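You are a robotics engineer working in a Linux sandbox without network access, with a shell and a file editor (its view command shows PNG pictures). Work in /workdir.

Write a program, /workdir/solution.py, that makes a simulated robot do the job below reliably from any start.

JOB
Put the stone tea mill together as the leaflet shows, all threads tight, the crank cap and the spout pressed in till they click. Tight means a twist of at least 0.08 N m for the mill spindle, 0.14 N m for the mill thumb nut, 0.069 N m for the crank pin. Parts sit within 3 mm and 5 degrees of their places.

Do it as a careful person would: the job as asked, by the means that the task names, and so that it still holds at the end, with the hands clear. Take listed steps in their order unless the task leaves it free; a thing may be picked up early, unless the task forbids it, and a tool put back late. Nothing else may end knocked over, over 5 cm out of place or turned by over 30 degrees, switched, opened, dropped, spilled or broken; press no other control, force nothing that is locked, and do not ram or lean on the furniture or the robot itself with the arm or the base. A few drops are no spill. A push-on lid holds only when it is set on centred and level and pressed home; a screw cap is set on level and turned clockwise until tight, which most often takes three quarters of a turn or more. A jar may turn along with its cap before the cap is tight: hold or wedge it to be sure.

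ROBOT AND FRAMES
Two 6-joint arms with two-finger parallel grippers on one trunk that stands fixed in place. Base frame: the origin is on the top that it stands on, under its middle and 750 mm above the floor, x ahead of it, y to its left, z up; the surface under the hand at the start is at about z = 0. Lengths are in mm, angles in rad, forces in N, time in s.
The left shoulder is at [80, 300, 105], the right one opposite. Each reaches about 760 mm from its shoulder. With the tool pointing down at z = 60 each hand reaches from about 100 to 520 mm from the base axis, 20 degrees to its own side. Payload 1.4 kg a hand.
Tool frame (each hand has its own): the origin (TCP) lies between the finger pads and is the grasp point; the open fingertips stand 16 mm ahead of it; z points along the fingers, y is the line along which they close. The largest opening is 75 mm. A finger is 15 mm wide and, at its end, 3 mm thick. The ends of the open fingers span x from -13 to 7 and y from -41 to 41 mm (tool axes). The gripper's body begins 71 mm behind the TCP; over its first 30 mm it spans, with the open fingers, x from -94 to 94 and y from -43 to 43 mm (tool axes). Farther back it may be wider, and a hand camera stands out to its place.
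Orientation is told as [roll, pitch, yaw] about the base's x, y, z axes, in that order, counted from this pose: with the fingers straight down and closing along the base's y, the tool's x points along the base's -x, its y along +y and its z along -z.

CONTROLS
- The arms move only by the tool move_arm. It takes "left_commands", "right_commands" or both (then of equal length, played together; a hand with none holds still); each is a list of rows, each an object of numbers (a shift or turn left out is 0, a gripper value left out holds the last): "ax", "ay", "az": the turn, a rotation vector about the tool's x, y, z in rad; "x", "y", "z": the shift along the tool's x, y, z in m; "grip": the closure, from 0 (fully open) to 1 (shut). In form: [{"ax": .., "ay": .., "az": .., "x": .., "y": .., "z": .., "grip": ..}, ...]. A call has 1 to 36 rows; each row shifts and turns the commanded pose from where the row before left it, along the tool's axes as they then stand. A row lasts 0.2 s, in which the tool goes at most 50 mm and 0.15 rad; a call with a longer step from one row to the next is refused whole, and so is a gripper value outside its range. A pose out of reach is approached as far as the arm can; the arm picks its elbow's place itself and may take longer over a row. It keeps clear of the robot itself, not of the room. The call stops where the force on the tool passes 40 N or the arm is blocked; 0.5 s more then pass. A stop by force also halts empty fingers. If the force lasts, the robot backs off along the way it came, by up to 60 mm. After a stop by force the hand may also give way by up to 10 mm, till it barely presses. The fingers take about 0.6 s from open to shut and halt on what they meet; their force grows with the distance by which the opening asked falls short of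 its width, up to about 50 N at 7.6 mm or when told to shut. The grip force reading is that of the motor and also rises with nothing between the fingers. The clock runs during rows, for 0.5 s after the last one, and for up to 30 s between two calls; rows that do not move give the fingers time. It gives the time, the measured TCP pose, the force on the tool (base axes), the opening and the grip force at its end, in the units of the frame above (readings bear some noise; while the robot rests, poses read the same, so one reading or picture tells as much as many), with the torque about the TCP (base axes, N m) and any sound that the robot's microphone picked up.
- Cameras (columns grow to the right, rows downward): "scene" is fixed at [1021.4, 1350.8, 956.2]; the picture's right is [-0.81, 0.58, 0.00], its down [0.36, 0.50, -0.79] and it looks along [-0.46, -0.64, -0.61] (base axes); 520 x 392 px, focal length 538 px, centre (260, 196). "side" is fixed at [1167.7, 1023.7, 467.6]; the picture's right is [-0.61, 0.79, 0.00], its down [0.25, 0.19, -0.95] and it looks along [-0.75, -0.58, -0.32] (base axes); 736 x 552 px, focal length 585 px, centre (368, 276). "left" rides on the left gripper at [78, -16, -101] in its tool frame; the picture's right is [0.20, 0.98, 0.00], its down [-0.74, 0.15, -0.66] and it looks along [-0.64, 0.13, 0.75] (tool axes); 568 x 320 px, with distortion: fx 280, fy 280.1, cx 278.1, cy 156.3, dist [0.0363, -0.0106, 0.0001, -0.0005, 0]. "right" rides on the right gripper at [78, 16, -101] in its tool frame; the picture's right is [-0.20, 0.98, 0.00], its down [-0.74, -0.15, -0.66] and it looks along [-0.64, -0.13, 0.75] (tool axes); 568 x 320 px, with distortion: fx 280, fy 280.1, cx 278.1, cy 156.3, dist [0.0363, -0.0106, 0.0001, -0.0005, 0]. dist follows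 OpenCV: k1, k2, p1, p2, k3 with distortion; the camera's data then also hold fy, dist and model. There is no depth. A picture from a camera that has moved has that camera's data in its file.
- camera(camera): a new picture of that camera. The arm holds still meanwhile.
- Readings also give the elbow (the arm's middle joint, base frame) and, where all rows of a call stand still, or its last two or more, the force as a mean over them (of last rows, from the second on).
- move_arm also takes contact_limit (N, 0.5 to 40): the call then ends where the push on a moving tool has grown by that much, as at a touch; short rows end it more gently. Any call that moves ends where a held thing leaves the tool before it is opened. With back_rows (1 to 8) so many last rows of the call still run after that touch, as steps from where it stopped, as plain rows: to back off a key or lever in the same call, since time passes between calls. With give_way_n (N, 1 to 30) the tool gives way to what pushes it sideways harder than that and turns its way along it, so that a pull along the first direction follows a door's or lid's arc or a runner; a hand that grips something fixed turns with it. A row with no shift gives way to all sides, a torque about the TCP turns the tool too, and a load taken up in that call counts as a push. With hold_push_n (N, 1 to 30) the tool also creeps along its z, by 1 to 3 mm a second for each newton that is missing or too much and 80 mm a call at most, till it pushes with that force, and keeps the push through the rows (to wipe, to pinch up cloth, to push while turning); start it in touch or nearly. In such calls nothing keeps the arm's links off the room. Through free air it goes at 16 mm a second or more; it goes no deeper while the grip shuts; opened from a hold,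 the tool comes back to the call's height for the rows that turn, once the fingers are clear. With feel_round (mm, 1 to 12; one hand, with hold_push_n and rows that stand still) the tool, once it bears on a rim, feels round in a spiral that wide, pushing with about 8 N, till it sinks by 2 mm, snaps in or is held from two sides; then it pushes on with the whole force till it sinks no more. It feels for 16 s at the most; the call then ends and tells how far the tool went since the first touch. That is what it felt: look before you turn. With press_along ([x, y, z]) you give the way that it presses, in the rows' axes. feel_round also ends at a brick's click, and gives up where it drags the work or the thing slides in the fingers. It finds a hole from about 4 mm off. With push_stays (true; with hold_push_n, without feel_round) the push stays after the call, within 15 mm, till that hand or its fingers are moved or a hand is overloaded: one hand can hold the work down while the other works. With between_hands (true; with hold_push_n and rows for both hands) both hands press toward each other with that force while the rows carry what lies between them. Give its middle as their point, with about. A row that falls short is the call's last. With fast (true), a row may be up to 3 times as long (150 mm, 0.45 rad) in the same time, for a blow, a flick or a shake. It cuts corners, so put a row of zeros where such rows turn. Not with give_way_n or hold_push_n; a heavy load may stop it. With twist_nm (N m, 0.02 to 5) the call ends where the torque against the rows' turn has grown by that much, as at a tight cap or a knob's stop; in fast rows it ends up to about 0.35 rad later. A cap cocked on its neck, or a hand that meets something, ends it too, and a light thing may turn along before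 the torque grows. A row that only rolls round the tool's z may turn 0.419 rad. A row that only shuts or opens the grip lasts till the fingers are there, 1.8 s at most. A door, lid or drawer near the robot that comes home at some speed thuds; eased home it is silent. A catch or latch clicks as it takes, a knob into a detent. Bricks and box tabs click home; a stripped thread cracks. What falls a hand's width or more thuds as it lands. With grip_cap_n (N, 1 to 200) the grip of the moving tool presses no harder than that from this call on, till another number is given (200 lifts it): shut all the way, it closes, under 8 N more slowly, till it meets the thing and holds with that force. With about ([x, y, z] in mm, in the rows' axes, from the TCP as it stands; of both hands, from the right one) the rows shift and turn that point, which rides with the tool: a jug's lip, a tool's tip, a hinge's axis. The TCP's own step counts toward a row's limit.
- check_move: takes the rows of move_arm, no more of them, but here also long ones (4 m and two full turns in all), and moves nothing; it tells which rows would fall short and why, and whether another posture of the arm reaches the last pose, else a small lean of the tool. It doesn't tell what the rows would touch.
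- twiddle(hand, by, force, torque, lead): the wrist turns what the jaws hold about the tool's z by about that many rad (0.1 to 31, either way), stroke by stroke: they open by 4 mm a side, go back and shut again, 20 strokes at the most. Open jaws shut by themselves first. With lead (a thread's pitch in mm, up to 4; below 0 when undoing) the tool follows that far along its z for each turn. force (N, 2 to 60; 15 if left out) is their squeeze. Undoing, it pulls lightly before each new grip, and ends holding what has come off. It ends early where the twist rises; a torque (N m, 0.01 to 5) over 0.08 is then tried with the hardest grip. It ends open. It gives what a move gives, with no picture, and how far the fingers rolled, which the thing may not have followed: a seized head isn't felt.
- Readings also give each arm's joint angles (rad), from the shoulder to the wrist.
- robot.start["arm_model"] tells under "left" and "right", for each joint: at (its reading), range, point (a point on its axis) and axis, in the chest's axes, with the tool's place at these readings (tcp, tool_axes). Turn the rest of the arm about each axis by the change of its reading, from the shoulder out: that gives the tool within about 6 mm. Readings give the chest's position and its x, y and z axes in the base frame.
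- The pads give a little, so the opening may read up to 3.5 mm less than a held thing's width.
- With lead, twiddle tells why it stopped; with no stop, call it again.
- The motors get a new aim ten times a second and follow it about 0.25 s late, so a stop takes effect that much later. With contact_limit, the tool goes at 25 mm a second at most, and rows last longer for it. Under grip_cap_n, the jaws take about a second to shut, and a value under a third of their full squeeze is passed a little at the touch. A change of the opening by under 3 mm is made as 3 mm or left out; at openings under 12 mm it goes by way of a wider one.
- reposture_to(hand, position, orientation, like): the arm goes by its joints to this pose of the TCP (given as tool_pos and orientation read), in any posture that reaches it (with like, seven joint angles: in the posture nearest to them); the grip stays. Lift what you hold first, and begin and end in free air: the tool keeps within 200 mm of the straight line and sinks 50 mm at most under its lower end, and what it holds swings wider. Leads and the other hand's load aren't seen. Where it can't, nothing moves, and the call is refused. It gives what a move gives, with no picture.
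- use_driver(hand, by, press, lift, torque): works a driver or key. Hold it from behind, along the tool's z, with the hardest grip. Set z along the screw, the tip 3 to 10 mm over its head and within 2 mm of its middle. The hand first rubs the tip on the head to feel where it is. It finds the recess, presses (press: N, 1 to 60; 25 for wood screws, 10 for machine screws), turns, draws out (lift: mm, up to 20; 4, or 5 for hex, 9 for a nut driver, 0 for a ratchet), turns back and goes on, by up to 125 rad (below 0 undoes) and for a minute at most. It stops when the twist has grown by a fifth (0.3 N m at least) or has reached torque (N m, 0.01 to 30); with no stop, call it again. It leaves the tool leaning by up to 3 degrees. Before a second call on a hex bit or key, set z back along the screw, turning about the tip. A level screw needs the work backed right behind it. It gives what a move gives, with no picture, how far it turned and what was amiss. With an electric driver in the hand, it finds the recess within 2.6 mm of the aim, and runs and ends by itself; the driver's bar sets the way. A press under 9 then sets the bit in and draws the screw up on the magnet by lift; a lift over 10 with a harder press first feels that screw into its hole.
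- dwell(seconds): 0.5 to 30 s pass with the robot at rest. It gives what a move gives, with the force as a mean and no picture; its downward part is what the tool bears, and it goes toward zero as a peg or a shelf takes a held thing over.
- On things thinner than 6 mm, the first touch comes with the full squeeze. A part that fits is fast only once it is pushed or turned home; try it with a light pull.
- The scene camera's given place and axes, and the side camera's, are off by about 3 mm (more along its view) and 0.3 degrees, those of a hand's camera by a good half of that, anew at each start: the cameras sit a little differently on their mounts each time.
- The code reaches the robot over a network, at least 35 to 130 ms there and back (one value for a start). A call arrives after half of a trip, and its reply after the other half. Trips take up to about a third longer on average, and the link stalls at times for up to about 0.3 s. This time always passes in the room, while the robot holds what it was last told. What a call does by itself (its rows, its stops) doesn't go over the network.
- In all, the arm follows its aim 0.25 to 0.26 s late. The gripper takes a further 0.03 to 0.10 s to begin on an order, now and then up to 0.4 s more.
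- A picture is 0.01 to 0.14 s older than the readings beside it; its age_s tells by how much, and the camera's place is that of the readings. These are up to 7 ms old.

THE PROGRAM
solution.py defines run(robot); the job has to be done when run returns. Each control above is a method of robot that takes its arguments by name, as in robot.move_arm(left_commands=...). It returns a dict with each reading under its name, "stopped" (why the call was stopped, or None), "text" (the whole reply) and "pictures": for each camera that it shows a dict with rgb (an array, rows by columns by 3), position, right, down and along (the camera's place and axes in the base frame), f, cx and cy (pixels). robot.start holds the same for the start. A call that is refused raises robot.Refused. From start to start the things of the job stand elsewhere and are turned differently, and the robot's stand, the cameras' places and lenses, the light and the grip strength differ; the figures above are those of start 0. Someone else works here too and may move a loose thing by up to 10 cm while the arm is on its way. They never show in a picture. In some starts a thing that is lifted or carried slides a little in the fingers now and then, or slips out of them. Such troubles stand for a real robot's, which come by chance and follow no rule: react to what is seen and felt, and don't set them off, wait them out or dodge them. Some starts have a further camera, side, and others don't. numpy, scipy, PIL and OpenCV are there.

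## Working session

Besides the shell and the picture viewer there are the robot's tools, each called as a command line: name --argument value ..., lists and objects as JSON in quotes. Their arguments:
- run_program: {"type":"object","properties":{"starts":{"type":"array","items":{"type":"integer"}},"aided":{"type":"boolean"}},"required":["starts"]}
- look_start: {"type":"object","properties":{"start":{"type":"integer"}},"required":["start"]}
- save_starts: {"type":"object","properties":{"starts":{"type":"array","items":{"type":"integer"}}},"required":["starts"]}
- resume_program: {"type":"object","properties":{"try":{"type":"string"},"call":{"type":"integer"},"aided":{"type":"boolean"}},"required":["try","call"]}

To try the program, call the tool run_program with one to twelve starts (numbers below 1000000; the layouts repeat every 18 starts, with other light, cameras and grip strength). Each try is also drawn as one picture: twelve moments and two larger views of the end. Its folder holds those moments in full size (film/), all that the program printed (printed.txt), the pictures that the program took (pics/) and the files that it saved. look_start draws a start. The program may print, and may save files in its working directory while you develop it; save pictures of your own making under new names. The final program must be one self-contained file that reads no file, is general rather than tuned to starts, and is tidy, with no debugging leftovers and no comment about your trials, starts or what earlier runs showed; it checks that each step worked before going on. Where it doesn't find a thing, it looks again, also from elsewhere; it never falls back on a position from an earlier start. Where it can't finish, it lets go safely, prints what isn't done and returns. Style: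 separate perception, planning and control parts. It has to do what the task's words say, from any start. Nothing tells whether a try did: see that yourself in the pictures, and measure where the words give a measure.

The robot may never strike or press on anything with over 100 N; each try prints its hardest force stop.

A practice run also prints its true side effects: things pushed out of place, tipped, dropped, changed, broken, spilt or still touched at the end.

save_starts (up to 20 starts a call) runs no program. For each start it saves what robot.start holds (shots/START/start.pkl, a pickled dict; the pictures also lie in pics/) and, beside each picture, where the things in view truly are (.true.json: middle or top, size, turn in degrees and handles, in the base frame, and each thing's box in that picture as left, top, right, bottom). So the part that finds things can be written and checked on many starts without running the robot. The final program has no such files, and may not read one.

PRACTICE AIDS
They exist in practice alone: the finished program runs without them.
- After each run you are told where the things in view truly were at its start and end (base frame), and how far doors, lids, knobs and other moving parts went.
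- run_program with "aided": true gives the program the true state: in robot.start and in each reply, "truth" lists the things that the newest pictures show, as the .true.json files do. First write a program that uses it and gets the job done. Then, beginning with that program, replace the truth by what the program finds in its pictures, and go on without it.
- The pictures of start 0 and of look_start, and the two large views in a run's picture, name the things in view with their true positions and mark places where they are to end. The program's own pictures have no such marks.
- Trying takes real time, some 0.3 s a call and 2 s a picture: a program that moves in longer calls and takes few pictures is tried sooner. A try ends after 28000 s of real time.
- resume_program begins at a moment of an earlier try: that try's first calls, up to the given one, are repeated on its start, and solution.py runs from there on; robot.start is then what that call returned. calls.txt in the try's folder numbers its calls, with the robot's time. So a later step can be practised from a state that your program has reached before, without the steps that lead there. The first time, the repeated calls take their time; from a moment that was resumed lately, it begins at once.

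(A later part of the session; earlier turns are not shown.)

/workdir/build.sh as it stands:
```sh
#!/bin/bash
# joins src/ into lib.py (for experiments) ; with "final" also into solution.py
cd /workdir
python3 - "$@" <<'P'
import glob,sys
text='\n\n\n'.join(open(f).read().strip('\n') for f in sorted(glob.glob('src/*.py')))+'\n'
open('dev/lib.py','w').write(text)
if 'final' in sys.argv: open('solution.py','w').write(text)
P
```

```bash
cd /workdir; rm -rf tmp/src_032pre; cp -r src tmp/src_032pre; cat tmp/m1.py; cat dev/full.py; cat dev/drops.py
```

```text
import sys; sys.path.insert(0,'/workdir/dev')
from harness import *
from mock import Mock
k=int(sys.argv[1]); d=f'/workdir/tmp/mock_start{k}'; os.system(f'rm -rf {d}'); os.makedirs(d); os.chdir(d); G['dump']=False
m=Mock(k); job=fresh(m); t0=time.time()
job.run(); print(m.verdict(),time.time()-t0)
import sys; sys.path.insert(0,'/workdir/dev')
from harness import *
def run(robot): fresh(robot).run()
import sys; sys.path.insert(0,'/workdir/dev')
from harness import *
import harness
BY={s.name.split()[-1]:s for s in STEPS}
ORDER='nut nut cap cap spout grip pin sleeve spout spindle hopper lid'.split()
AT={'mill spindle':(0,0,100),'brass sleeve':(0,0,100),'mill thumb nut':(0,0,147.5),'crank pin':(-80.6,0,126),'crank grip':(-80.6,0,138),'crank cap':(-80.6,0,183),'copper hopper':(0,0,131.6),'hopper lid':(0,0,175),SPOUT:(60,0,130)}
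class Done(Exception): pass
def tr(job,name,tag='TRUTH'):
    t=job.robot.truth.get(name); th=job.scene[name]
    log(tag,name.split()[-1],'call',job.robot.n,t and (t['centre'],t.get('yaw')),'est',f1(carry(th.pose,th.middle),0),'tilt %.0f trust %d'%(tilt_of(th.pose)/DEG,th.trust),show=tag=='END')
def run(robot):
    job=fresh(robot); k=start_number(); rng=np.random.default_rng(k); job.PATIENCE=7; todo=[0]
    job.planner.seat=lambda st: upright(*carry(job.mill.pose,AT[st.name]),yaw_of(job.mill.pose)+(st.name==SPOUT)*G.get('yaw',0))
    def set_on(st,arm,landing):
        th=job.scene[st.name]; th.haunts=[h for h in th.haunts if h[0].name=='peg board']
        if not todo[0]:
            job.put_down(st,arm,job.planner.put_aside(st,arm)); raise Done()
        todo[0]-=1; goal=job.planner.seat(st)@shift(z=st.clear)@landing@inverse(th.local); arm.resync()
        for stops in job.planner.room(arm).route(arm.pose,goal,arm.gap):
            c=arm.joint_path(stops,26); row=int(min(rng.integers(1,8),len(c)-3)); row=max(row,0)
            arm.attempt(c[:row+4],{row:min(arm.gap+10,75)}); arm.close(st.force); log('DROPPED',st.name,'row',row,'call',job.robot.n,show=True)
            raise Trouble('dropped')
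        raise Blocked('no way')
    job.set_on=set_on
    bring=job.bring
    def bring2(st): tr(job,st.name); return bring(st)
    job.bring=bring2
    with suppress(Trouble): job.finder.scan(View(robot.start["pictures"]["scene"], job.overhead))
    begin(job)
    s=(k*5)%len(ORDER) if k%2 else 0; order=ORDER[s:]+ORDER[:s]
    for n,g in itertools.groupby(order):
        if job.robot.n>520: break
        st=replace(BY[n],prepare=''); G['step']=st; todo[0]=len(list(g)); log('=====',n)
        if n=='spout':
            G['yaw']=min((min(job.planner._landing_costs(job.planner.room(a),st,job.planner._holds(st)[0]).min() for a in job.arms),y) for y in np.arange(0,6.2,.785) if G.update(yaw=y) is None)[1]
        try: r=harness._fit(job,st); log('FAILED',n,r,show=True)
        except Done: pass
        tr(job,st.name,'END')
        job.leave()
```

```bash
cd /workdir; ./build.sh; (timeout 550 python3 tmp/m1.py 0 > tmp/m0.out 2>&1 &) ; timeout 550 python3 tmp/m1.py 7 > tmp/m7.out 2>&1; sleep 20; tail -8 tmp/m0.out; echo; tail -8 tmp/m7.out
```

```text
The mill is put together.
([], np.float64(-0.1), 613) 222.4822278022766
```

```bash
cd /workdir; cat src/33_portraits.py
```

```text
def tint(colours):
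    """Redness, greenness and brightness, on a scale on which the exposure is a mere shift."""
    red, green, blue = np.moveaxis(np.log(np.asarray(colours, np.float32) + 10), -1, 0)
    return np.stack([red - blue, green - (red + blue) / 2, (red + green + blue) / 3], -1)


def blur(image, width):
    return cv2.GaussianBlur(np.asarray(image, np.float32), (0, 0), width)


def lighting(shape, frame, eye, rays, dome):
    """For each ray: whether it meets the shape, and how much diffuse light, mirrored sky and mirrored ground
    comes back along it."""
    eye, rays, up = carry(inverse(frame), eye), rays @ frame[:3, :3], frame[2, :3]
    reach, lights = np.full(len(rays), np.inf), np.zeros((len(rays), 5))
    for solid in shape:
        t, faces = solid.hit(eye, rays)
        met = np.flatnonzero(t < reach)
        points = eye + t[met, None] * rays[met]
        normals = solid.normals(points, faces[met])
        normals = unit(normals + dome * (normals[:, 2:] > 0.9) * (points - solid.middle) / solid.size)
        rise = (rays[met] - 2 * (rays[met] * normals).sum(1)[:, None] * normals) @ up
        shares = np.c_[0.5 + 0.5 * normals @ up, np.maximum(rise, 0) ** 2, (0.1 - rise) / 0.5]
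        shade = np.where(solid.hollow[faces[met]], 0.3, 1)[:, None]
        reach[met], lights[met] = t[met], np.c_[np.ones(len(met)), shade, shares.clip(0, 1)]
    return lights


def lies(thing, sweep=360):
    """The turns in which to try a loose part."""
    yaws = np.arange(0, sweep, 15 if thing.size > 20 else 22.5) * DEG
    return [turn(UP * yaw) @ rest[:3, :3] for rest in thing.rests for yaw in (yaws if thing.turns(rest) else [0])]


def agree(portraits, axes):
    """The mean score of a part, so turned, in the portraits of one place, and where its middle is then."""
    scores, middles = zip(*(one.match(axes) for one in portraits))
    across, place = [np.eye(3) - np.outer(one.along, one.along) for one in portraits], portraits[0].place
    pull = sum(one @ (middle - place) for one, middle in zip(across, middles))
    return np.mean(scores), place + np.linalg.solve(sum(across) + 0.02 * np.eye(3), pull)


def climb(views, thing, place, axes):
    """Shift and turn a part by ever smaller steps till its portraits are most like the pictures. It is taken to
    lie flat unless it clearly looks tilted, which several pictures show better than one."""
    ways = np.kron(np.eye(3)[:3 if thing.name in TURNED else 2], [[1], [-1]])
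    for step in np.array([16, 8, 4, 2]) * DEG:
        portraits = [Portraits(view, thing, place, 3.5) for view in views]
        score, place = agree(portraits, axes)
        for way in [*ways, *ways]:
            other, middle = agree(portraits, axes @ turn(step * way))
            if other > score + 0.002:
                score, place, axes = other, middle, axes @ turn(step * way)
    rest = thing.rest_near(axes)[:3, :3]
    flat = turn(UP * yaw_of(axes @ rest.T)) @ rest
    other, middle = agree(portraits, flat)
    tilted = other < score - 0.05 and np.linalg.norm(turn_vector(flat.T @ axes)) > 20 * DEG / len(views) ** 0.5
    return (score, place, axes) if tilted else (score, middle, flat)


class Portraits:
    """Compares a picture with how a loose part would look in it, highlights and all, near the line of sight
    to a place. Both are taken on a grid that faces the camera."""

    def __init__(self, view, thing, place, reach):
        """reach: by how many millimetres the part may lie off that line."""
        camera, self.thing = view.camera.pose, thing
        self.eye, self.place, step = camera[:3, 3], place, max(1.1, thing.size / 22)
        self.along = unit(place - self.eye)
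        right = unit(np.cross(camera[:3, 1], self.along))
        self.axes, self.reach = step * np.array([np.cross(self.along, right), right]), int(reach / step)
        half = int(thing.size / step) + 4 + self.reach
        grid = place + np.moveaxis(np.mgrid[-half:half + 1, -half:half + 1], 0, -1) @ self.axes
        self.inner = (slice(self.reach, 2 * half + 1 - self.reach),) * 2
        self.rays = unit(grid[self.inner] - self.eye)
        haze = 0.9 * np.linalg.norm(place - self.eye) / view.focal[0] / step
        self.softness = max(np.hypot(0.5, haze), 1.1)
        self.seen, self.covered = view.read(view.pixels(camera, grid)), view.covers(camera, grid)
        self.tints = tint(blur(self.seen, np.sqrt(self.softness ** 2 - haze ** 2)))
        self.telling = 0.2 + 0.8 * view.read(view.pixels(camera, grid), view.telling)
        slopes = [slope * self.covered[..., None] for slope in self._slopes(self.tints)]
        self.slopes = [slope * self.telling[..., None] for slope in slopes]
        self.energy = sum((slope ** 2).sum(-1) for slope in slopes) * self.telling

    @staticmethod
    def _slopes(tints):
        """The colour gradients along both axes, with the strong ones levelled."""
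        slopes = [cv2.Sobel(tints, -1, *order) * np.float32((0.075, 0.125, 0.125)) for order in ((1, 0), (0, 1))]
        size = np.sqrt(sum((slope ** 2).sum(-1, keepdims=True) for slope in slopes) + 0.03 ** 2)
        return [slope / size for slope in slopes]

    def _paint(self, axes):
        """The part, so turned: the share of each pixel that it fills, its own light and the share in which it
        mirrors the ground."""
        *colours, dome = FINISHES[self.thing.name]
        matte, gloss, mirror = np.array(colours, float)
        frame = self.thing.centred(self.place, axes)
        lights = lighting(self.thing.shape, frame, self.eye, self.rays.reshape(-1, 3), dome)
        filled, shade, diffuse, sky, ground = np.split(lights.reshape(*self.rays.shape[:2], 5), 5, -1)
        return filled, shade * (diffuse * matte + sky * gloss + (1 - ground) * 130 * mirror), shade * ground * mirror

    def _scores(self, filled, lit, mirror, behind):
        """How like the picture (up to 1) a painted part is at each shift, in front of the given ground. What
        the bare ground explains as well, such as a board's edge, counts less."""
        tints = tint(blur(255 * np.tanh((lit + mirror * behind) / 255) + (1 - filled) * behind, self.softness))
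        soft, slopes = blur(filled, self.softness), self._slopes(tints)
        weights, shares = np.minimum(8 * soft, 1), np.float32(filled / filled.sum())
        shared = self._shared(slopes, weights)
        if np.ndim(behind) > 1:
            shared -= 0.45 * np.maximum(self._shared(self._slopes(tint(behind)), weights), 0)
        own = np.maximum(sum((slope ** 2).sum(-1) for slope in slopes), 3.2 * soft * (1 - soft)) * weights
        own = cv2.matchTemplate(0.25 + 0.75 * self.telling, own, cv2.TM_CCORR)
        misses = [cv2.matchTemplate(self.tints[..., k].copy(), shares, cv2.TM_CCORR) - (tints * shares)[..., k].sum()
                  for k in range(3)]
        return (2 * shared / (cv2.matchTemplate(self.energy, weights, cv2.TM_CCORR) + own)
                / (1 + ((np.stack(misses, -1) / (0.7, 0.3, 1.0)) ** 2).sum(-1)))

    def _shared(self, slopes, weights):
        return sum(cv2.matchTemplate(seen, slope * weights[..., None], cv2.TM_CCORR)
                   for seen, slope in zip(self.slopes, slopes))

    def _place(self, cell):
        return self.place + (np.array(cell) - self.reach) @ self.axes

    def _charts(self, turns):
        """For each turn the scores at all shifts, on a dark or on a light ground."""
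        grounds = np.percentile(self.seen[self.covered], (20, 80), axis=0)
        return np.array([np.max([self._scores(*layers, ground) for ground in grounds], 0)
                         for layers in map(self._paint, turns)], np.float32)

    def votes(self, turns, middles):
        """The scores of the part in each turn, with its middle at or near each of that turn's row of places."""
        rays = middles - self.eye
        offsets = rays * ((self.place - self.eye) @ self.along / (rays @ self.along))[..., None] + self.eye - self.place
        cells = np.round(offsets @ np.linalg.pinv(self.axes) + self.reach).astype(int).clip(0, 2 * self.reach)
        return np.array([cv2.dilate(chart, np.ones((3, 3)))[tuple(row.T)]
                         for chart, row in zip(self._charts(turns), cells)])

    def sightings(self):
        """The likeliest places of the part, each with its score and turn."""
        turns = lies(self.thing, 180)
        scores = self._charts(turns)
        best = scores.max(0)
        peaks = np.argwhere((best == cv2.dilate(best, np.ones((11, 11)))) & (best > 0.35))
        return [(best[y, x], self._place((y, x)), turns[scores[:, y, x].argmax()]) for y, x in peaks]

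    def match(self, axes):
        """The best score of the part, so turned, in front of what lies round the place, and where its middle
        is then."""
        (filled, lit, mirror), seen = self._paint(axes), self.seen[self.inner]
        outside = (blur(filled, 1.5) < 0.05) * self.covered[self.inner] + 1e-4
        behind = blur(seen * outside[..., None], 3) / blur(outside, 3)[..., None]
        gain = (filled * 255 * np.arctanh(seen / 260) - mirror * behind).sum() / (lit.sum() + 1)
        scores = self._scores(filled, np.clip(gain, 0.7, 2) * lit, mirror, behind)
        cells = np.indices(scores.shape)
        near = np.abs(cells.T - np.unravel_index(scores.argmax(), scores.shape)).max(-1).T < 2
        peak = np.maximum(scores - scores.max() + 0.08, 0) * near
        return scores.max(), self._place((cells * peak).sum((1, 2)) / peak.sum())


class Clue:
    """A place near which a lost part seems to have come down. Pictures from several sides vote on how it lies
    there, flat or leaning."""

    LEANS = [turn(UP * yaw * DEG) @ turn((0, tilt * DEG, 0)) for tilt in (22, 45, 68, 112) for yaw in range(0, 360, 24)]

    def __init__(self, scene, thing, place):
        self.scene, self.thing, self.place = scene, thing, place
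        self.views, self.votes, self.fits = [], 0, []
        self.turns = np.array(lies(thing) + self.LEANS)
        spots = place + np.mgrid[-28:29:2, -28:29:2, :1].reshape(3, -1).T
        spots[:, 2] = scene.ground(spots, thing)[0]
        self.middles = spots - ((thing.corners - thing.middle) @ self.turns[:, 2].T).min(0)[:, None, None] * UP

    def add(self, view, vacant):
        """Count a picture's votes if it shows the place well and from a new side, and fit the part anew at the
        vacant poses that have the most."""
        camera, place, thing = view.camera.pose, self.place[None], self.thing
        sides = [unit(one.camera.pose[:3, 3] - self.place) for one in (view, *self.views)]
        if (view.sharpness(camera, place)[0] < 0.45 or not self.scene.open_to(camera[:3, 3], place, tolerance=8)[0]
                or any(sides[0] @ side > np.cos(10 * DEG) for side in sides[1:])):
            return
        self.views = self.views[-3:] + [view.frozen([(other.shape, other.pose) for other in self.scene.in_view(view)])]
        self.votes += Portraits(self.views[-1], thing, self.place + 8 * UP, 42).votes(self.turns, self.middles)
        if len(self.views) > 1:
            trials = ((self.middles[k, self.votes[k].argmax()], self.turns[k]) for k in np.argsort(-self.votes.max(1)))
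            trials = itertools.islice((trial for trial in trials if vacant(thing.centred(*trial))), 4)
            fits = [climb(self.views, thing, *trial) for trial in trials]
            self.fits = [(score, thing.centred(*rest)) for score, *rest in fits if vacant(thing.centred(*rest))]
```

```bash
cd /workdir; cat src/35_finding.py
```

```text
def likeness(colours, wanted):
    wanted = tint(wanted)
    misses = (tint(colours) - wanted) / (0.25 * np.abs(wanted) * (1, 0.6, 0) + (0.1, 0.03, 0.35))
    return 1 / (1 + (misses ** 2).sum(-1) / 6) ** 2


def past(eye, points, middles, radius):
    """Which points the eye sees past balls round the middles."""
    middles, rays = middles - eye, points - eye
    shares = (rays @ middles.T / (rays ** 2).sum(1)[:, None]).clip(0, 1)
    return np.linalg.norm(shares[..., None] * rays[:, None] - middles, axis=-1).min(1) > radius


class Watch:
    """Tells by the fixed camera where the part that a hand took last may have come down: wherever the newest
    picture differs from all those that were taken before the part left the hand."""

    LEAST_CHANGE, ARM_RADIUS = 1.2, 70

    def __init__(self, scene):
        self.scene, self.earlier = scene, []
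        self.part, self.view, self.arms, self.changed, self.clues = None, None, None, None, []

    def follow(self, part):
        self.part, self.view, self.clues = part, None, []

    def see(self, view, arms):
        """Take in a picture of the fixed camera. arms: the middles of balls that make up the arms."""
        now = np.sqrt(view.image + 10)
        if self.part is None or self.part.rides_on(Tool) or not self.earlier:
            self.earlier.append(np.uint8(15 * now))
            return self.follow(self.part)
        change = np.min([blur(((now - (old + 0.5) / 15) ** 2).sum(-1), 1.2) for old in self.earlier], 0) ** 0.5
        self.view, self.arms = view, arms
        self.changed = cv2.dilate(change, np.ones((3, 3))) > self.LEAST_CHANGE
        self.clues = [Clue(self.scene, self.part, place) for place in self._spots(blur(np.minimum(change, 4), 2.5))]

    def _spots(self, change):
        """The likeliest few places, just over what lies there, at which the picture has changed."""
        camera = self.view.camera.pose
        peaks = np.argwhere((change == cv2.dilate(change, np.ones((11, 11)))) & (change > self.LEAST_CHANGE / 2))
        if not len(peaks):
            return []
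        eye, rays = camera[:3, 3], self.view.rays(peaks[:, ::-1]) @ camera[:3, :3].T
        rays *= (eye[2] - 12) / np.maximum(-rays[:, 2:], 0.05)
        bodies = [(thing.shape, thing.pose) for thing in self.scene.found if thing is not self.part]
        places = eye + rays * np.minimum(cast(bodies, eye - 12 * UP, rays)[0], 1)[:, None]
        odds = change[tuple(peaks.T)] * self.part.nearness(places) ** 0.5
        odds *= past(eye, places, self.arms, self.ARM_RADIUS)
        return [places[k] for k in np.argsort(-odds)[:3] if odds[k] > 0.25 * max(odds.max(), 1)]

    def odds(self, thing, places):
        """How plausible (0 to about 1) each place is for a thing's middle. Right below its anchor it may stand
        as it stood before, which shows as no change."""
        nearness = thing.nearness(places)
        if thing is not self.part or self.view is None:
            return nearness
        camera, points = self.view.camera.pose, np.atleast_2d(places)
        x, y = self.view.pixels(camera, points).clip(0, self.view.size - 1).astype(int).T
        watched = self.view.covers(camera, points) & past(camera[:3, 3], points, self.arms, self.ARM_RADIUS)
        empty = (watched & self.scene.open_to(camera[:3, 3], points, self.scene.family(thing), 3)
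                 & (np.linalg.norm((points - thing.anchor)[:, :2], axis=1) > thing.size))
        odds = np.where(watched & self.changed[y, x], 1.15 * nearness ** 0.25, nearness * np.where(empty, 0.25, 0.9))
        return odds.reshape(np.shape(nearness))

    def doubt(self, thing, frame):
        """How implausible (about 0 to 1) a pose is for a thing."""
        return 1 - np.mean(self.odds(thing, carry(frame, (2 * thing.outline + thing.middle) / 3)))


class Finder:
    """Finds things anywhere in a picture: patches of their colour are tried with their edges."""

    LARGE = (("leaflet",), ("mill base",), ("peg board",), ("paper cup", "other paper cup"))
    BEARERS = ("mill base", "peg board", "runner stone", "crank")
    HAND = np.array([(0, 0, -20), (-50, 0, -80), (65, 0, -105), (-40, 0, -140)], float)
    LEVELS = (0, 10, 17.4, 68.2, 100, 131.1)
    YAWS = np.arange(-180, 180, 15) * DEG
    CELLS = np.moveaxis(np.mgrid[80:500:5.0, -800:800:5.0, :1][..., 0], 0, -1)
    LIKELY, CERTAIN, CERTAIN_IF_STRAY, CERTAIN_IF_LARGE = 0.5, 0.68, 0.74, 0.8
    LOOK_ALIKES = {"powder sieve": 0.16}  # its rim fits the bowl's, too
    TWO_FACED = ("mill thumb nut",)  # its edges look the same upside down
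    LEAST_LIKENESS = {**dict.fromkeys(FALLS, 0.62), SPOUT: 0.7}  # the boards' edges resemble the spout

    def __init__(self, scene, tools):
        self.scene, self.tools, self.scores, self.watch = scene, tools, {}, Watch(scene)
        self.feet = robot_feet(tool.kinematics.base for tool in tools)
        self.stands = [place[:2] for _, place in self.feet]
        self.dark, self.sightings = np.zeros((2, *self.CELLS.shape[:2]), np.float32)

    def scan(self, view):
        """Fit the things that are sure to a picture, and search it for all others, the large ones first."""
        scene = self.scene
        sure = [thing for thing in scene.in_view(view) if thing.trust == Thing.SURE and not thing.rides_on(Tool)]
        for thing in self.missed(view, scene.observe(view, sure, 0.5)):
            thing.trust = Thing.SIGHTED
        if not view.hand:
            self.watch.see(view, self.arms)
        small = [name for name in PATCHES if name not in sum(self.LARGE, ())]
        for names in (*self.LARGE, small):
            things = [scene[name] for name in names]
            for thing in things:
                if thing.trust == Thing.LOST:
                    self._try_haunts(view, thing)
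            self._search(view, [thing for thing in things if thing.trust < Thing.SURE])
        if scene["crank"].trust < Thing.SURE and not scene["crank"].lost:
            self._find_crank(view)
        self._note_gaps(view)
        self.stands += [point[:2] for thing in scene.found if thing.trust == Thing.SURE and not thing.parent
                        for point in carry(thing.pose, thing.outline[thing.outline[:, 2] < 5])]

    def missed(self, view, shares):
        """Of the things on the table that were fitted to a picture, those that it should show but doesn't."""
        return [thing for thing, share in shares.items()
                if share < 0.2 and not thing.parent and self.shown(view, thing) > 0.95]

    def firm(self, places):
        """Which places lie among those on which something has been seen to stand, and away from the gaps
        between the table's planks."""
        dark, sightings = (cv2.blur(counts, (91, 3)) for counts in (self.dark, self.sightings))
        gaps = cv2.dilate(dark / (sightings + 0.3), np.ones((13, 1))) > 0.2
        cells = np.round((places - self.CELLS[0, 0])[:, :2] / 5).astype(int).clip(0, np.array(gaps.shape) - 1)
        return (Delaunay(self.stands).find_simplex(places[:, :2]) >= 0) & ~gaps[tuple(cells.T)]

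    def _note_gaps(self, view):
        camera = view.camera.pose
        shown = view.covers(camera, self.CELLS)
        shown[shown] = self.scene.open_to(camera[:3, 3], self.CELLS[shown], tolerance=3)
        brightness = (40 * tint(view.read(view.pixels(camera, self.CELLS)))[..., 2]).astype(np.uint8)
        self.dark += shown & (brightness + 16.0 < cv2.medianBlur(brightness, 15))
        self.sightings += shown

    def _try_haunts(self, view, thing):
        before = self.scene.state
        for host, local in thing.haunts:
            if not host.lost:
                thing.put(host, local, spread(1, 2, 0.02, 0.03 * (thing.name in TURNED)))
                thing.trust = Thing.SURE
                if self.shown(view, thing) > 0.5 and self._sharp(view, thing):
                    share = self.scene.observe(view, [thing], 0).get(thing, 0)
                    if share * self._colour_fit(view, thing) ** 0.2 > self.LIKELY:
                        return
                self.scene.state = before

    def _find_crank(self, view):
        """Try the runner at every turn."""
        scene, runner, crank = self.scene, self.scene["runner stone"], self.scene["crank"]
        before, fits = scene.state, []
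        for swing in np.arange(-180, 180, 10) * DEG:
            runner.loosen(spread(0, 0, 0, 0.05), twist=np.r_[0, 0, 0, 0, 0, swing])
            if self.shown(view, crank) > 0.4:
                shares = scene.observe(view, scene.family(crank), 0)
                fits.append((np.mean(list(shares.values()) or [0]), scene.state))
            scene.state = before
        share, state = max(fits, key=lambda fit: fit[0], default=(0, before))
        if share >= self.CERTAIN and self._sharp(view, runner):
            scene.state, crank.trust = state, Thing.SURE

    def _search(self, view, things):
        """Let the things compete for the places at which the picture shows one of them. A thing that was
        sighted before keeps its pose, unless the picture shows it better or shows that it isn't there."""
        former = {thing: thing.pose for thing in things if thing.trust}
        expected = [thing for thing in former if self._sharp(view, thing) and self.shown(view, thing) > 0.9]
        for thing in things:
            thing.trust = Thing.LOST
        claims = [(0, thing, None, False) for thing in former if thing not in expected]
        for thing in things:
            matches = self._matches(view, thing, former.get(thing))
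            if thing.astray and not any(certain for _, _, certain in matches):
                matches += self._strays(view, thing, former.get(thing))
            for score, frame, certain in matches:
                stays = thing in former and separation(former[thing], frame)[0] < 50
                better = (thing not in former or thing in expected or score > self.scores.get(thing, 0)
                          or stays and certain)
                if better or stays:
                    claims.append((score + 0.01 * (thing in former) * (1 if stays else -1), thing,
                                   frame if better else None, better and certain))
        for score, thing, frame, certain in sorted(claims, key=lambda claim: -claim[0]):
            if thing.trust == Thing.LOST and self._vacant(thing, thing.pose if frame is None else frame):
                if frame is not None:
                    self.scores[thing] = score
                    (self._pin if thing.astray else self._adopt)(view, thing, frame)
                thing.trust = Thing.SURE if certain else Thing.SIGHTED

    def _adopt(self, view, thing, frame):
        """Take a thing to be at this pose and fit it there. Return how well the picture bears that out."""
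        thing.trust = Thing.LOST
        raised = carry(frame, thing.corners)[:, 2].min() > 2
        support = self.scene.ground(carry(frame, [thing.middle]))[1][0] if raised else None
        thing.lay(frame, 20, 0.1)
        thing.trust, family = Thing.SIGHTED, self.scene.family(thing)
        shares = self.scene.observe(view, [thing], 0, near=True)
        if len(family) > 1:
            shares.update(self.scene.observe(view, family, 0, near=True))
        if support:
            thing.hand_to(support, np.zeros(6))
        if thing not in shares or self.shown(view, thing) < 0.6:
            return 0.0
        own = min(shares[thing], self._hold(view, thing) + 0.25)
        riders = [shares[rider] for rider in family[1:] if rider in shares] + [0.3] * (len(shares) < len(family))
        return (own + np.mean(riders or own)) / 2 * self._colour_fit(view, thing) ** min(0.3, 12 / thing.size)

    def _hold(self, view, thing):
        """How firmly the matched edges pin a thing down, against the slide or turn that they resist least."""
        edges = self.scene.edges(view, [thing])[thing]
        moves = adjoint(shift(*carry(thing.pose, thing.middle))) * (1, 1, 1, 1, 1, 2 / thing.size)
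        round_ = isinstance(thing.shape[0], Lathe) and abs(thing.rest[2, 2]) > 0.5
        return edges.hold(edges.matched(view), moves[:, (0, 1) if round_ else (0, 1, 5)]) if len(edges) else 0.0

    @property
    def arms(self):
        """The middles of balls that make up the arms and their hands."""
        return np.vstack([tool.kinematics.spheres(tool.angles[None])[0, :, :3] for tool in self.tools]
                         + [carry(tool.pose, self.HAND) for tool in self.tools])

    def shown(self, view, thing):
        """The share of a thing that lies open in the picture. The links that carry the camera hide nothing."""
        camera, points = view.camera.pose, carry(thing.pose, (3 * thing.corners + thing.middle) / 4)
        eye, arms = camera[:3, 3], self.arms
        return np.mean(view.covers(camera, points) & self.scene.open_to(eye, points, self.scene.family(thing))
                       & past(eye, points, arms[np.linalg.norm(arms - eye, axis=1) > 200], 36))

    @staticmethod
    def _sharp(view, thing):
        scale = view.focal[0] / np.linalg.norm(carry(thing.pose, thing.middle) - view.camera.pose[:3, 3])
        return scale > 0.48 or scale * thing.size > 35

    @staticmethod
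    def _colour_fit(view, thing):
        colour, middle, radius = PATCHES[thing.name]
        points = carry(thing.pose, np.mgrid[-3:4, -3:4, -1:2].reshape(3, -1).T * radius / 4 + middle)
        camera = view.camera.pose
        fits = likeness(view.read(view.pixels(camera, points[None]))[0], colour)[view.covers(camera, points)]
        return np.percentile(fits, 65) if len(fits) else 0.0

    def _vacant(self, thing, frame):
        points = carry(frame, 0.6 * thing.corners + 0.4 * thing.middle)
        return (all(solid.distance(points - place).min() > -8 for shape, place in self.feet for solid in shape)
                and all(other.distance(points).min() > -3 for other in self.scene.found))

    def _patches(self, view, thing):
        """Where the picture shows the patch of a standing thing; the clearest first."""
        colour, (*_, height), radius = PATCHES[thing.name]
        step, camera = max(radius / (8 if thing.name in CORES else 4), 3), view.camera.pose
        grid = np.mgrid[-60 - radius:700 + radius:step, -1050:1050:step, height:height + 1]
        grid = np.moveaxis(grid[..., 0], 0, -1)
        colours, covered = view.read(view.pixels(camera, grid)), view.covers(camera, grid)
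        responses = []
        for wanted, size in [(colour, radius)] + ([CORES[thing.name]] if thing.name in CORES else []):
            like = likeness(colours, wanted) * covered
            responses.append(np.maximum(blur(like, 0.55 * size / step) - 0.8 * blur(like, 1.4 * size / step), 0))
        response = np.prod(responses, 0) ** (1 / len(responses)) * thing.nearness(grid)
        peaks = (response == cv2.dilate(response, np.ones((5, 5)))) & (response > 0.06)
        eye, levels = camera[:3, 3], np.array([0] if thing.anchor is None else self.LEVELS)
        rays = grid[peaks][np.argsort(-response[peaks])[:40], None] - eye
        places = (eye + rays * (1 - levels / (eye[2] - height))[:, None]).reshape(-1, 3)
        borne = np.abs(self.scene.ground(places)[0] + height - places[:, 2]) < 2
        return places[borne & self.scene.open_to(eye, places, tolerance=radius)]

    def _slide(self, view, thing, frame, size, reach):
        """Slide a thing's edges over the picture, shrunk till the thing's radius is some size pixels, by up to
        reach times that radius. Return the best score and the pose that goes with it."""
        camera, middle = view.camera.pose, carry(frame, thing.middle)
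        radius = thing.size * view.focal[0] / np.linalg.norm(middle - camera[:3, 3])
        level = max(0, round(np.log2(radius / size)))
        shape = thing.shape + (SHAPES["crank"] if thing.name == "runner stone" else [])
        edges = Edges(view, camera, shape, frame, [(shape, frame)], spacing=2.5 * 2 ** level)
        if len(edges) < 12:
            return 0.0, frame
        reach = int(reach * radius / 2 ** level) + 2
        scores = cv2.GaussianBlur(edges.scores(view, reach, 70, level), (0, 0), 0.6)
        offset = (np.array(np.unravel_index(scores.argmax(), scores.shape))[::-1] - reach) * 2 ** level
        ray = camera[:3, :3] @ view.rays(view.pixels(camera, middle) + offset)[0]
        return scores.max(), shift(*camera[:3, 3] + ray * (middle[2] - camera[2, 3]) / ray[2] - middle) @ frame

    def _matches(self, view, thing, former):
        """Poses at which the picture shows the thing standing, each with a score and with whether it is
        beyond doubt."""
        yaws, swings, count = [0], [0], 10
        if thing.name in TURNED:
            yaws, swings, count = self.YAWS, np.linspace(-7, 7, 5) * DEG, 5
        frames = [upright(*place, yaw) @ shift(*-np.array(PATCHES[thing.name][1]))
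                  for place in self._patches(view, thing)[:count] for yaw in yaws]
        if former is not None and former[2, 2] > 0.8:
            frames.append(former)
        slide, before, matches = partial(self._slide, view, thing), self.scene.state, []
        rough = sorted((slide(frame, 16, 0.6) for frame in frames), key=lambda match: -match[0])
        for frame in itertools.islice((frame for score, frame in rough if score and self._vacant(thing, frame)), 4):
            outline, frame = max((slide(frame @ upright(yaw=swing), 40, 0.1) for swing in swings),
                                 key=lambda match: match[0])
            fit = self._adopt(view, thing, frame) - 0.25 * self.watch.doubt(thing, frame)
            fit -= 0.4 * max(0.5 - outline, 0)
            if fit >= self.LIKELY:
                score = fit + 0.4 * (max(outline, 0.5) - 0.7) - self.LOOK_ALIKES.get(thing.name, 0)
                certain = fit >= (self.CERTAIN_IF_LARGE if thing.size > 100 else self.CERTAIN)
                matches.append((score, thing.pose if thing.astray else frame, certain and self._sharp(view, thing)))
            self.scene.state = before
        return matches

    def _strays(self, view, thing, former):
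        """Like _matches, for a small part that may lie in any way."""
        camera, sightings, odds = view.camera.pose, [], partial(self.watch.odds, thing)
        tiles = np.mgrid[-30:700:70, -1015:1050:70, 15:16].reshape(3, -1).T.astype(float)
        corners = tiles[:, None] + [(x, y, 0) for x in (-20, 20) for y in (-20, 20)]
        near = (np.linalg.norm(tiles - camera[:3, 3], axis=1) < 2.2 * view.focal[0]) & (thing.nearness(tiles) > 0.03)
        for tile in tiles[view.covers(camera, corners).any(1) & near]:
            sightings += Portraits(view, thing, tile, 48).sightings()
        places = [] if former is None else [carry(former, thing.middle)]
        for _, place, axes in sorted(sightings, key=lambda one: -one[0] - 0.2 * odds(one[1])):
            frame = self._lowered(view, thing, place, axes) if len(places) < 8 else None
            if frame is not None:
                place = carry(frame, thing.middle)
                places += [place] * all(np.linalg.norm(place - other) > 8 for other in places)
        fits = [self._portrayed(view, thing, *trial) for trial in self._trials(view, thing, places)[:6]]
        fits = [*filter(None, fits), *self._votes(view, thing)]
        fits = [(score - 0.4 * self.watch.doubt(thing, frame), frame) for score, frame in fits]
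        return [(score, frame, score > self.CERTAIN_IF_STRAY) for score, frame in fits if score >= self.LIKELY]

    def _votes(self, view, thing):
        """The scores and poses on which the pictures of each clue agree. The more they are, the less likeness
        it takes."""
        for clue in self.watch.clues * (thing is self.watch.part):
            clue.add(view, partial(self._vacant, thing))
            for score, frame in clue.fits:
                yield self.LIKELY + 2 * (score - self.LEAST_LIKENESS[thing.name] / len(clue.views) ** 0.4), frame

    def _trials(self, view, thing, places):
        """The best few ways for a part to lie near each place, as pairs of a place and a turn; the best first."""
        trials = []
        for place in places:
            if view.covers(view.camera.pose, place):
                portraits = Portraits(view, thing, place, 5 + thing.size / 5)
                trials += sorted(((*portraits.match(axes), axes) for axes in lies(thing)), key=lambda one: -one[0])[:3]
        return [trial[1:] for trial in sorted(trials, key=lambda one: -one[0] - 0.2 * self.watch.odds(thing, one[1]))]

    def _portrayed(self, view, thing, place, axes):
        """The score, on the scale of the edges' scores, and the pose that a trial leads to, if any."""
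        frame = self._lowered(view, thing, place, axes)
        if frame is not None:
            score, place, axes = climb([view], thing, carry(frame, thing.middle), axes)
            frame = self._lowered(view, thing, place, axes)
        return None if frame is None else (self.LIKELY + 2 * (score - self.LEAST_LIKENESS[thing.name]), frame)

    def _lowered(self, view, thing, place, axes):
        """The pose of a part, so turned, whose middle lies on the line of sight to a place, where it comes to
        rest; None if that is within something or on nothing that could bear it."""
        eye, height = view.camera.pose[:3, 3], -((thing.corners - thing.middle) @ axes[2]).min()
        ray = (place - eye) * (eye[2] - height) / max(eye[2] - place[2], 1)
        things = [other for other in self.scene.found if not other.rides_on(Tool)]
        reach, _, owner = cast([(other.shape, other.pose) for other in things], eye - height * UP, ray[None])
        frame = thing.centred(eye + min(reach[0], 1) * ray, axes)
        borne = reach[0] > 1 or things[owner[0]].name in self.BEARERS
        return frame if borne and self._vacant(thing, frame) else None

    def _pin(self, view, thing, frame):
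        """Take a stray part to lie just where a picture shows it."""
        thing.trust, camera = Thing.LOST, view.camera
        support = self.scene.ground(carry(frame, [thing.middle]))[1][0]
        thing.put(camera, inverse(camera.pose) @ frame, spread(0.5, 0.5, 0.01, 0))
        thing.hand_to(support, np.zeros(6))
        thing.stir(1, 0.3, 0.03)

    def refit(self, view, thing, share):
        """Where the share of a stray part's matched edges leaves doubt, fit its portrait, near where it lay.
        Tell whether that shows it."""
        if not thing.adrift or share >= 0.7 and thing.name not in self.TWO_FACED:
            return False
        trust, thing.trust, place = thing.trust, Thing.LOST, carry(thing.pose, thing.middle)
        trials = [(place, thing.pose[:3, :3]), *self._trials(view, thing, [place])]
        fits = [self._portrayed(view, thing, *trial) for trial in trials]
        handicaps = [0] + [max(0.1, share - 0.45)] * 3
        score, frame = max(((fit[0] - handicap, fit[1]) for fit, handicap in zip(fits, handicaps) if fit),
                           key=lambda fit: fit[0], default=(0, None))
        found = score >= self.LIKELY - 0.1
        if found:
            self._pin(view, thing, frame)
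            self.scene.observe(view, [thing], 0.6)
        thing.trust = trust
        return found
```

```bash
cd /workdir; tail -8 tmp/m0.out; echo; tail -8 tmp/m7.out; ps aux --sort=-%cpu | head -4 | cut -c1-160; tail -30 tmp/mock_start0/log.txt | cut -c1-200
```

```text
The mill is put together.
([], np.float64(0.1), 734) 275.53829050064087

The mill is put together.
([], np.float64(-0.1), 613) 222.4822278022766
USER       PID %CPU %MEM    VSZ   RSS TTY      STAT START   TIME COMMAND
root       443  0.6  0.0      0     0 ?        I    07:13   4:20 [kdamond.0]
root         1  0.6  0.3  67128 14156 ?        S<Ll 07:13   3:55 /process_api --firecracker-init --addr 0.0.0.0:2024 --max-ws-buffer-size 32768 --block-local-co
 626  705.7 l line_up.go           n1  p(210,544,100) lag(0.0,0.0,0.0) F(0,0,0) Tz0.04 g21.0/0 rel(2.5,-0.0,17.3)(-0.0,0.0)  
 627  707.1 l lower.slide          n4  p(210,544,89) lag(0.0,0.0,0.0) F(0,0,0) Tz0.04 g21.0/0 rel(2.3,0.2,6.3)(-0.0,0.0)  
 628  708.3 l set_on.slide         n3  p(212,539,89) lag(0.0,0.0,0.0) F(0,0,0) Tz0.04 g21.0/0 rel(-3.2,0.2,6.4)(-0.0,-0.0)  
 629  709.3 l lower.slide          n2  p(212,539,84) lag(0.0,0.0,3.6) F(0,0,0) Tz0.04 g21.0/0 rel(-3.3,0.3,0.6)(-0.0,-0.0)  
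 630  710.1 l let_go.open          n1  p(212,539,84) lag(0.0,0.0,3.6) F(0,0,0) Tz0.04 g36.0/0  
 631  711.3 l let_go.go            n3  p(206,549,122) lag(0.0,0.0,0.0) F(0,0,0) Tz0.04 g36.0/0  
 632        look bring.look       cam(-0.0,0.0,-0.0) base=1.00 bowl=0.65 sieve=0.92 leaflet=1.00 
 632        need spout=0.97 guesses 0 moved (-0.1,0.0,0.4) 0.2deg
 634  714.2 l press.travel         n11 p(212,528,137) lag(0.0,0.0,0.0) F(0,0,0) Tz0.04 g0.0/0  
 635        look press.look       cam(0.1,0.0,-0.1) base=1.00 stone=1.00 hopper=0.98 lid=0.98 bowl=0.92 sieve=0.99 
 635        need spout=0.98 guesses 0 moved (0.1,0.0,-0.0) 0.1deg
 636  715.3 l press.go             n2  p(217,526,106) lag(0.0,0.0,0.0) F(0,0,0) Tz0.04 g0.0/0  
 637  716.5 l press.go             n3  p(217,526,92) lag(0.0,0.0,0.0) F(0,0,0) Tz0.04 g0.0/0  
 638  717.3 l press.push           n1  p(217,526,92) lag(1.7,-0.2,6.4) F(0,0,0) Tz0.04 g0.0/0  
 639  718.1 l press.push           n1  p(217,526,92) lag(3.4,-0.3,12.8) F(0,0,0) Tz0.04 g0.0/0  
 640  718.9 l press.push           n1  p(217,526,92) lag(5.3,-0.2,19.2) F(0,0,0) Tz0.04 g0.0/0  heard: click
 641  720.1 l press.push           n3  p(217,526,92) lag(0.0,0.0,0.0) F(0,0,0) Tz0.04 g0.0/0  
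 642  721.1 l press.slide          n2  p(217,527,112) lag(0.0,0.0,0.0) F(0,0,0) Tz0.04 g0.0/0  
 643  722.1 l press.go             n2  p(212,529,142) lag(0.0,0.0,0.0) F(0,0,0) Tz0.04 g0.0/0  
 644        look press.look       cam(0.0,0.0,-0.1) base=1.00 stone=1.00 hopper=0.96 lid=0.98 bowl=0.94 sieve=0.97 
 644        need spout=0.98 guesses 0 moved (-0.1,-0.0,-1.8) 0.1deg
DONE bamboo spout call 644 t 722 in mill (81.3,-0.0,65.3) yaw 0
SAVED s11 call 644 t 722.2000000000264
 646  726.4 l look_out.travel      n18 p(311,489,298) lag(0.0,0.0,-0.0) F(0,0,0) Tz0.04 g75.0/0  
 647        look inspect.look     cam(0.0,0.1,-0.1) base=1.00 stone=0.78 hopper=0.86 bowl=0.77 sieve=0.90 spout=0.78 leaflet=1.00 
 647        need lid=0.91 guesses 0 moved (-0.0,0.1,0.0) 0.0deg
 649  728.9 l look_out.travel      n9  p(186,606,308) lag(0.0,0.0,-0.0) F(0,0,0) Tz0.04 g75.0/0  
 650        look inspect.look     cam(0.0,-0.1,0.0) base=0.96 stone=1.00 bowl=0.64 spout=0.91 leaflet=1.00 
 650        need sieve=0.97 guesses 0 moved (-0.2,-0.1,-0.0) 0.0deg
 652  734.0 l park.travel          n22 p(333,399,330) lag(0.0,0.0,-0.0) F(0,0,0) Tz0.04 g75.0/0  
```

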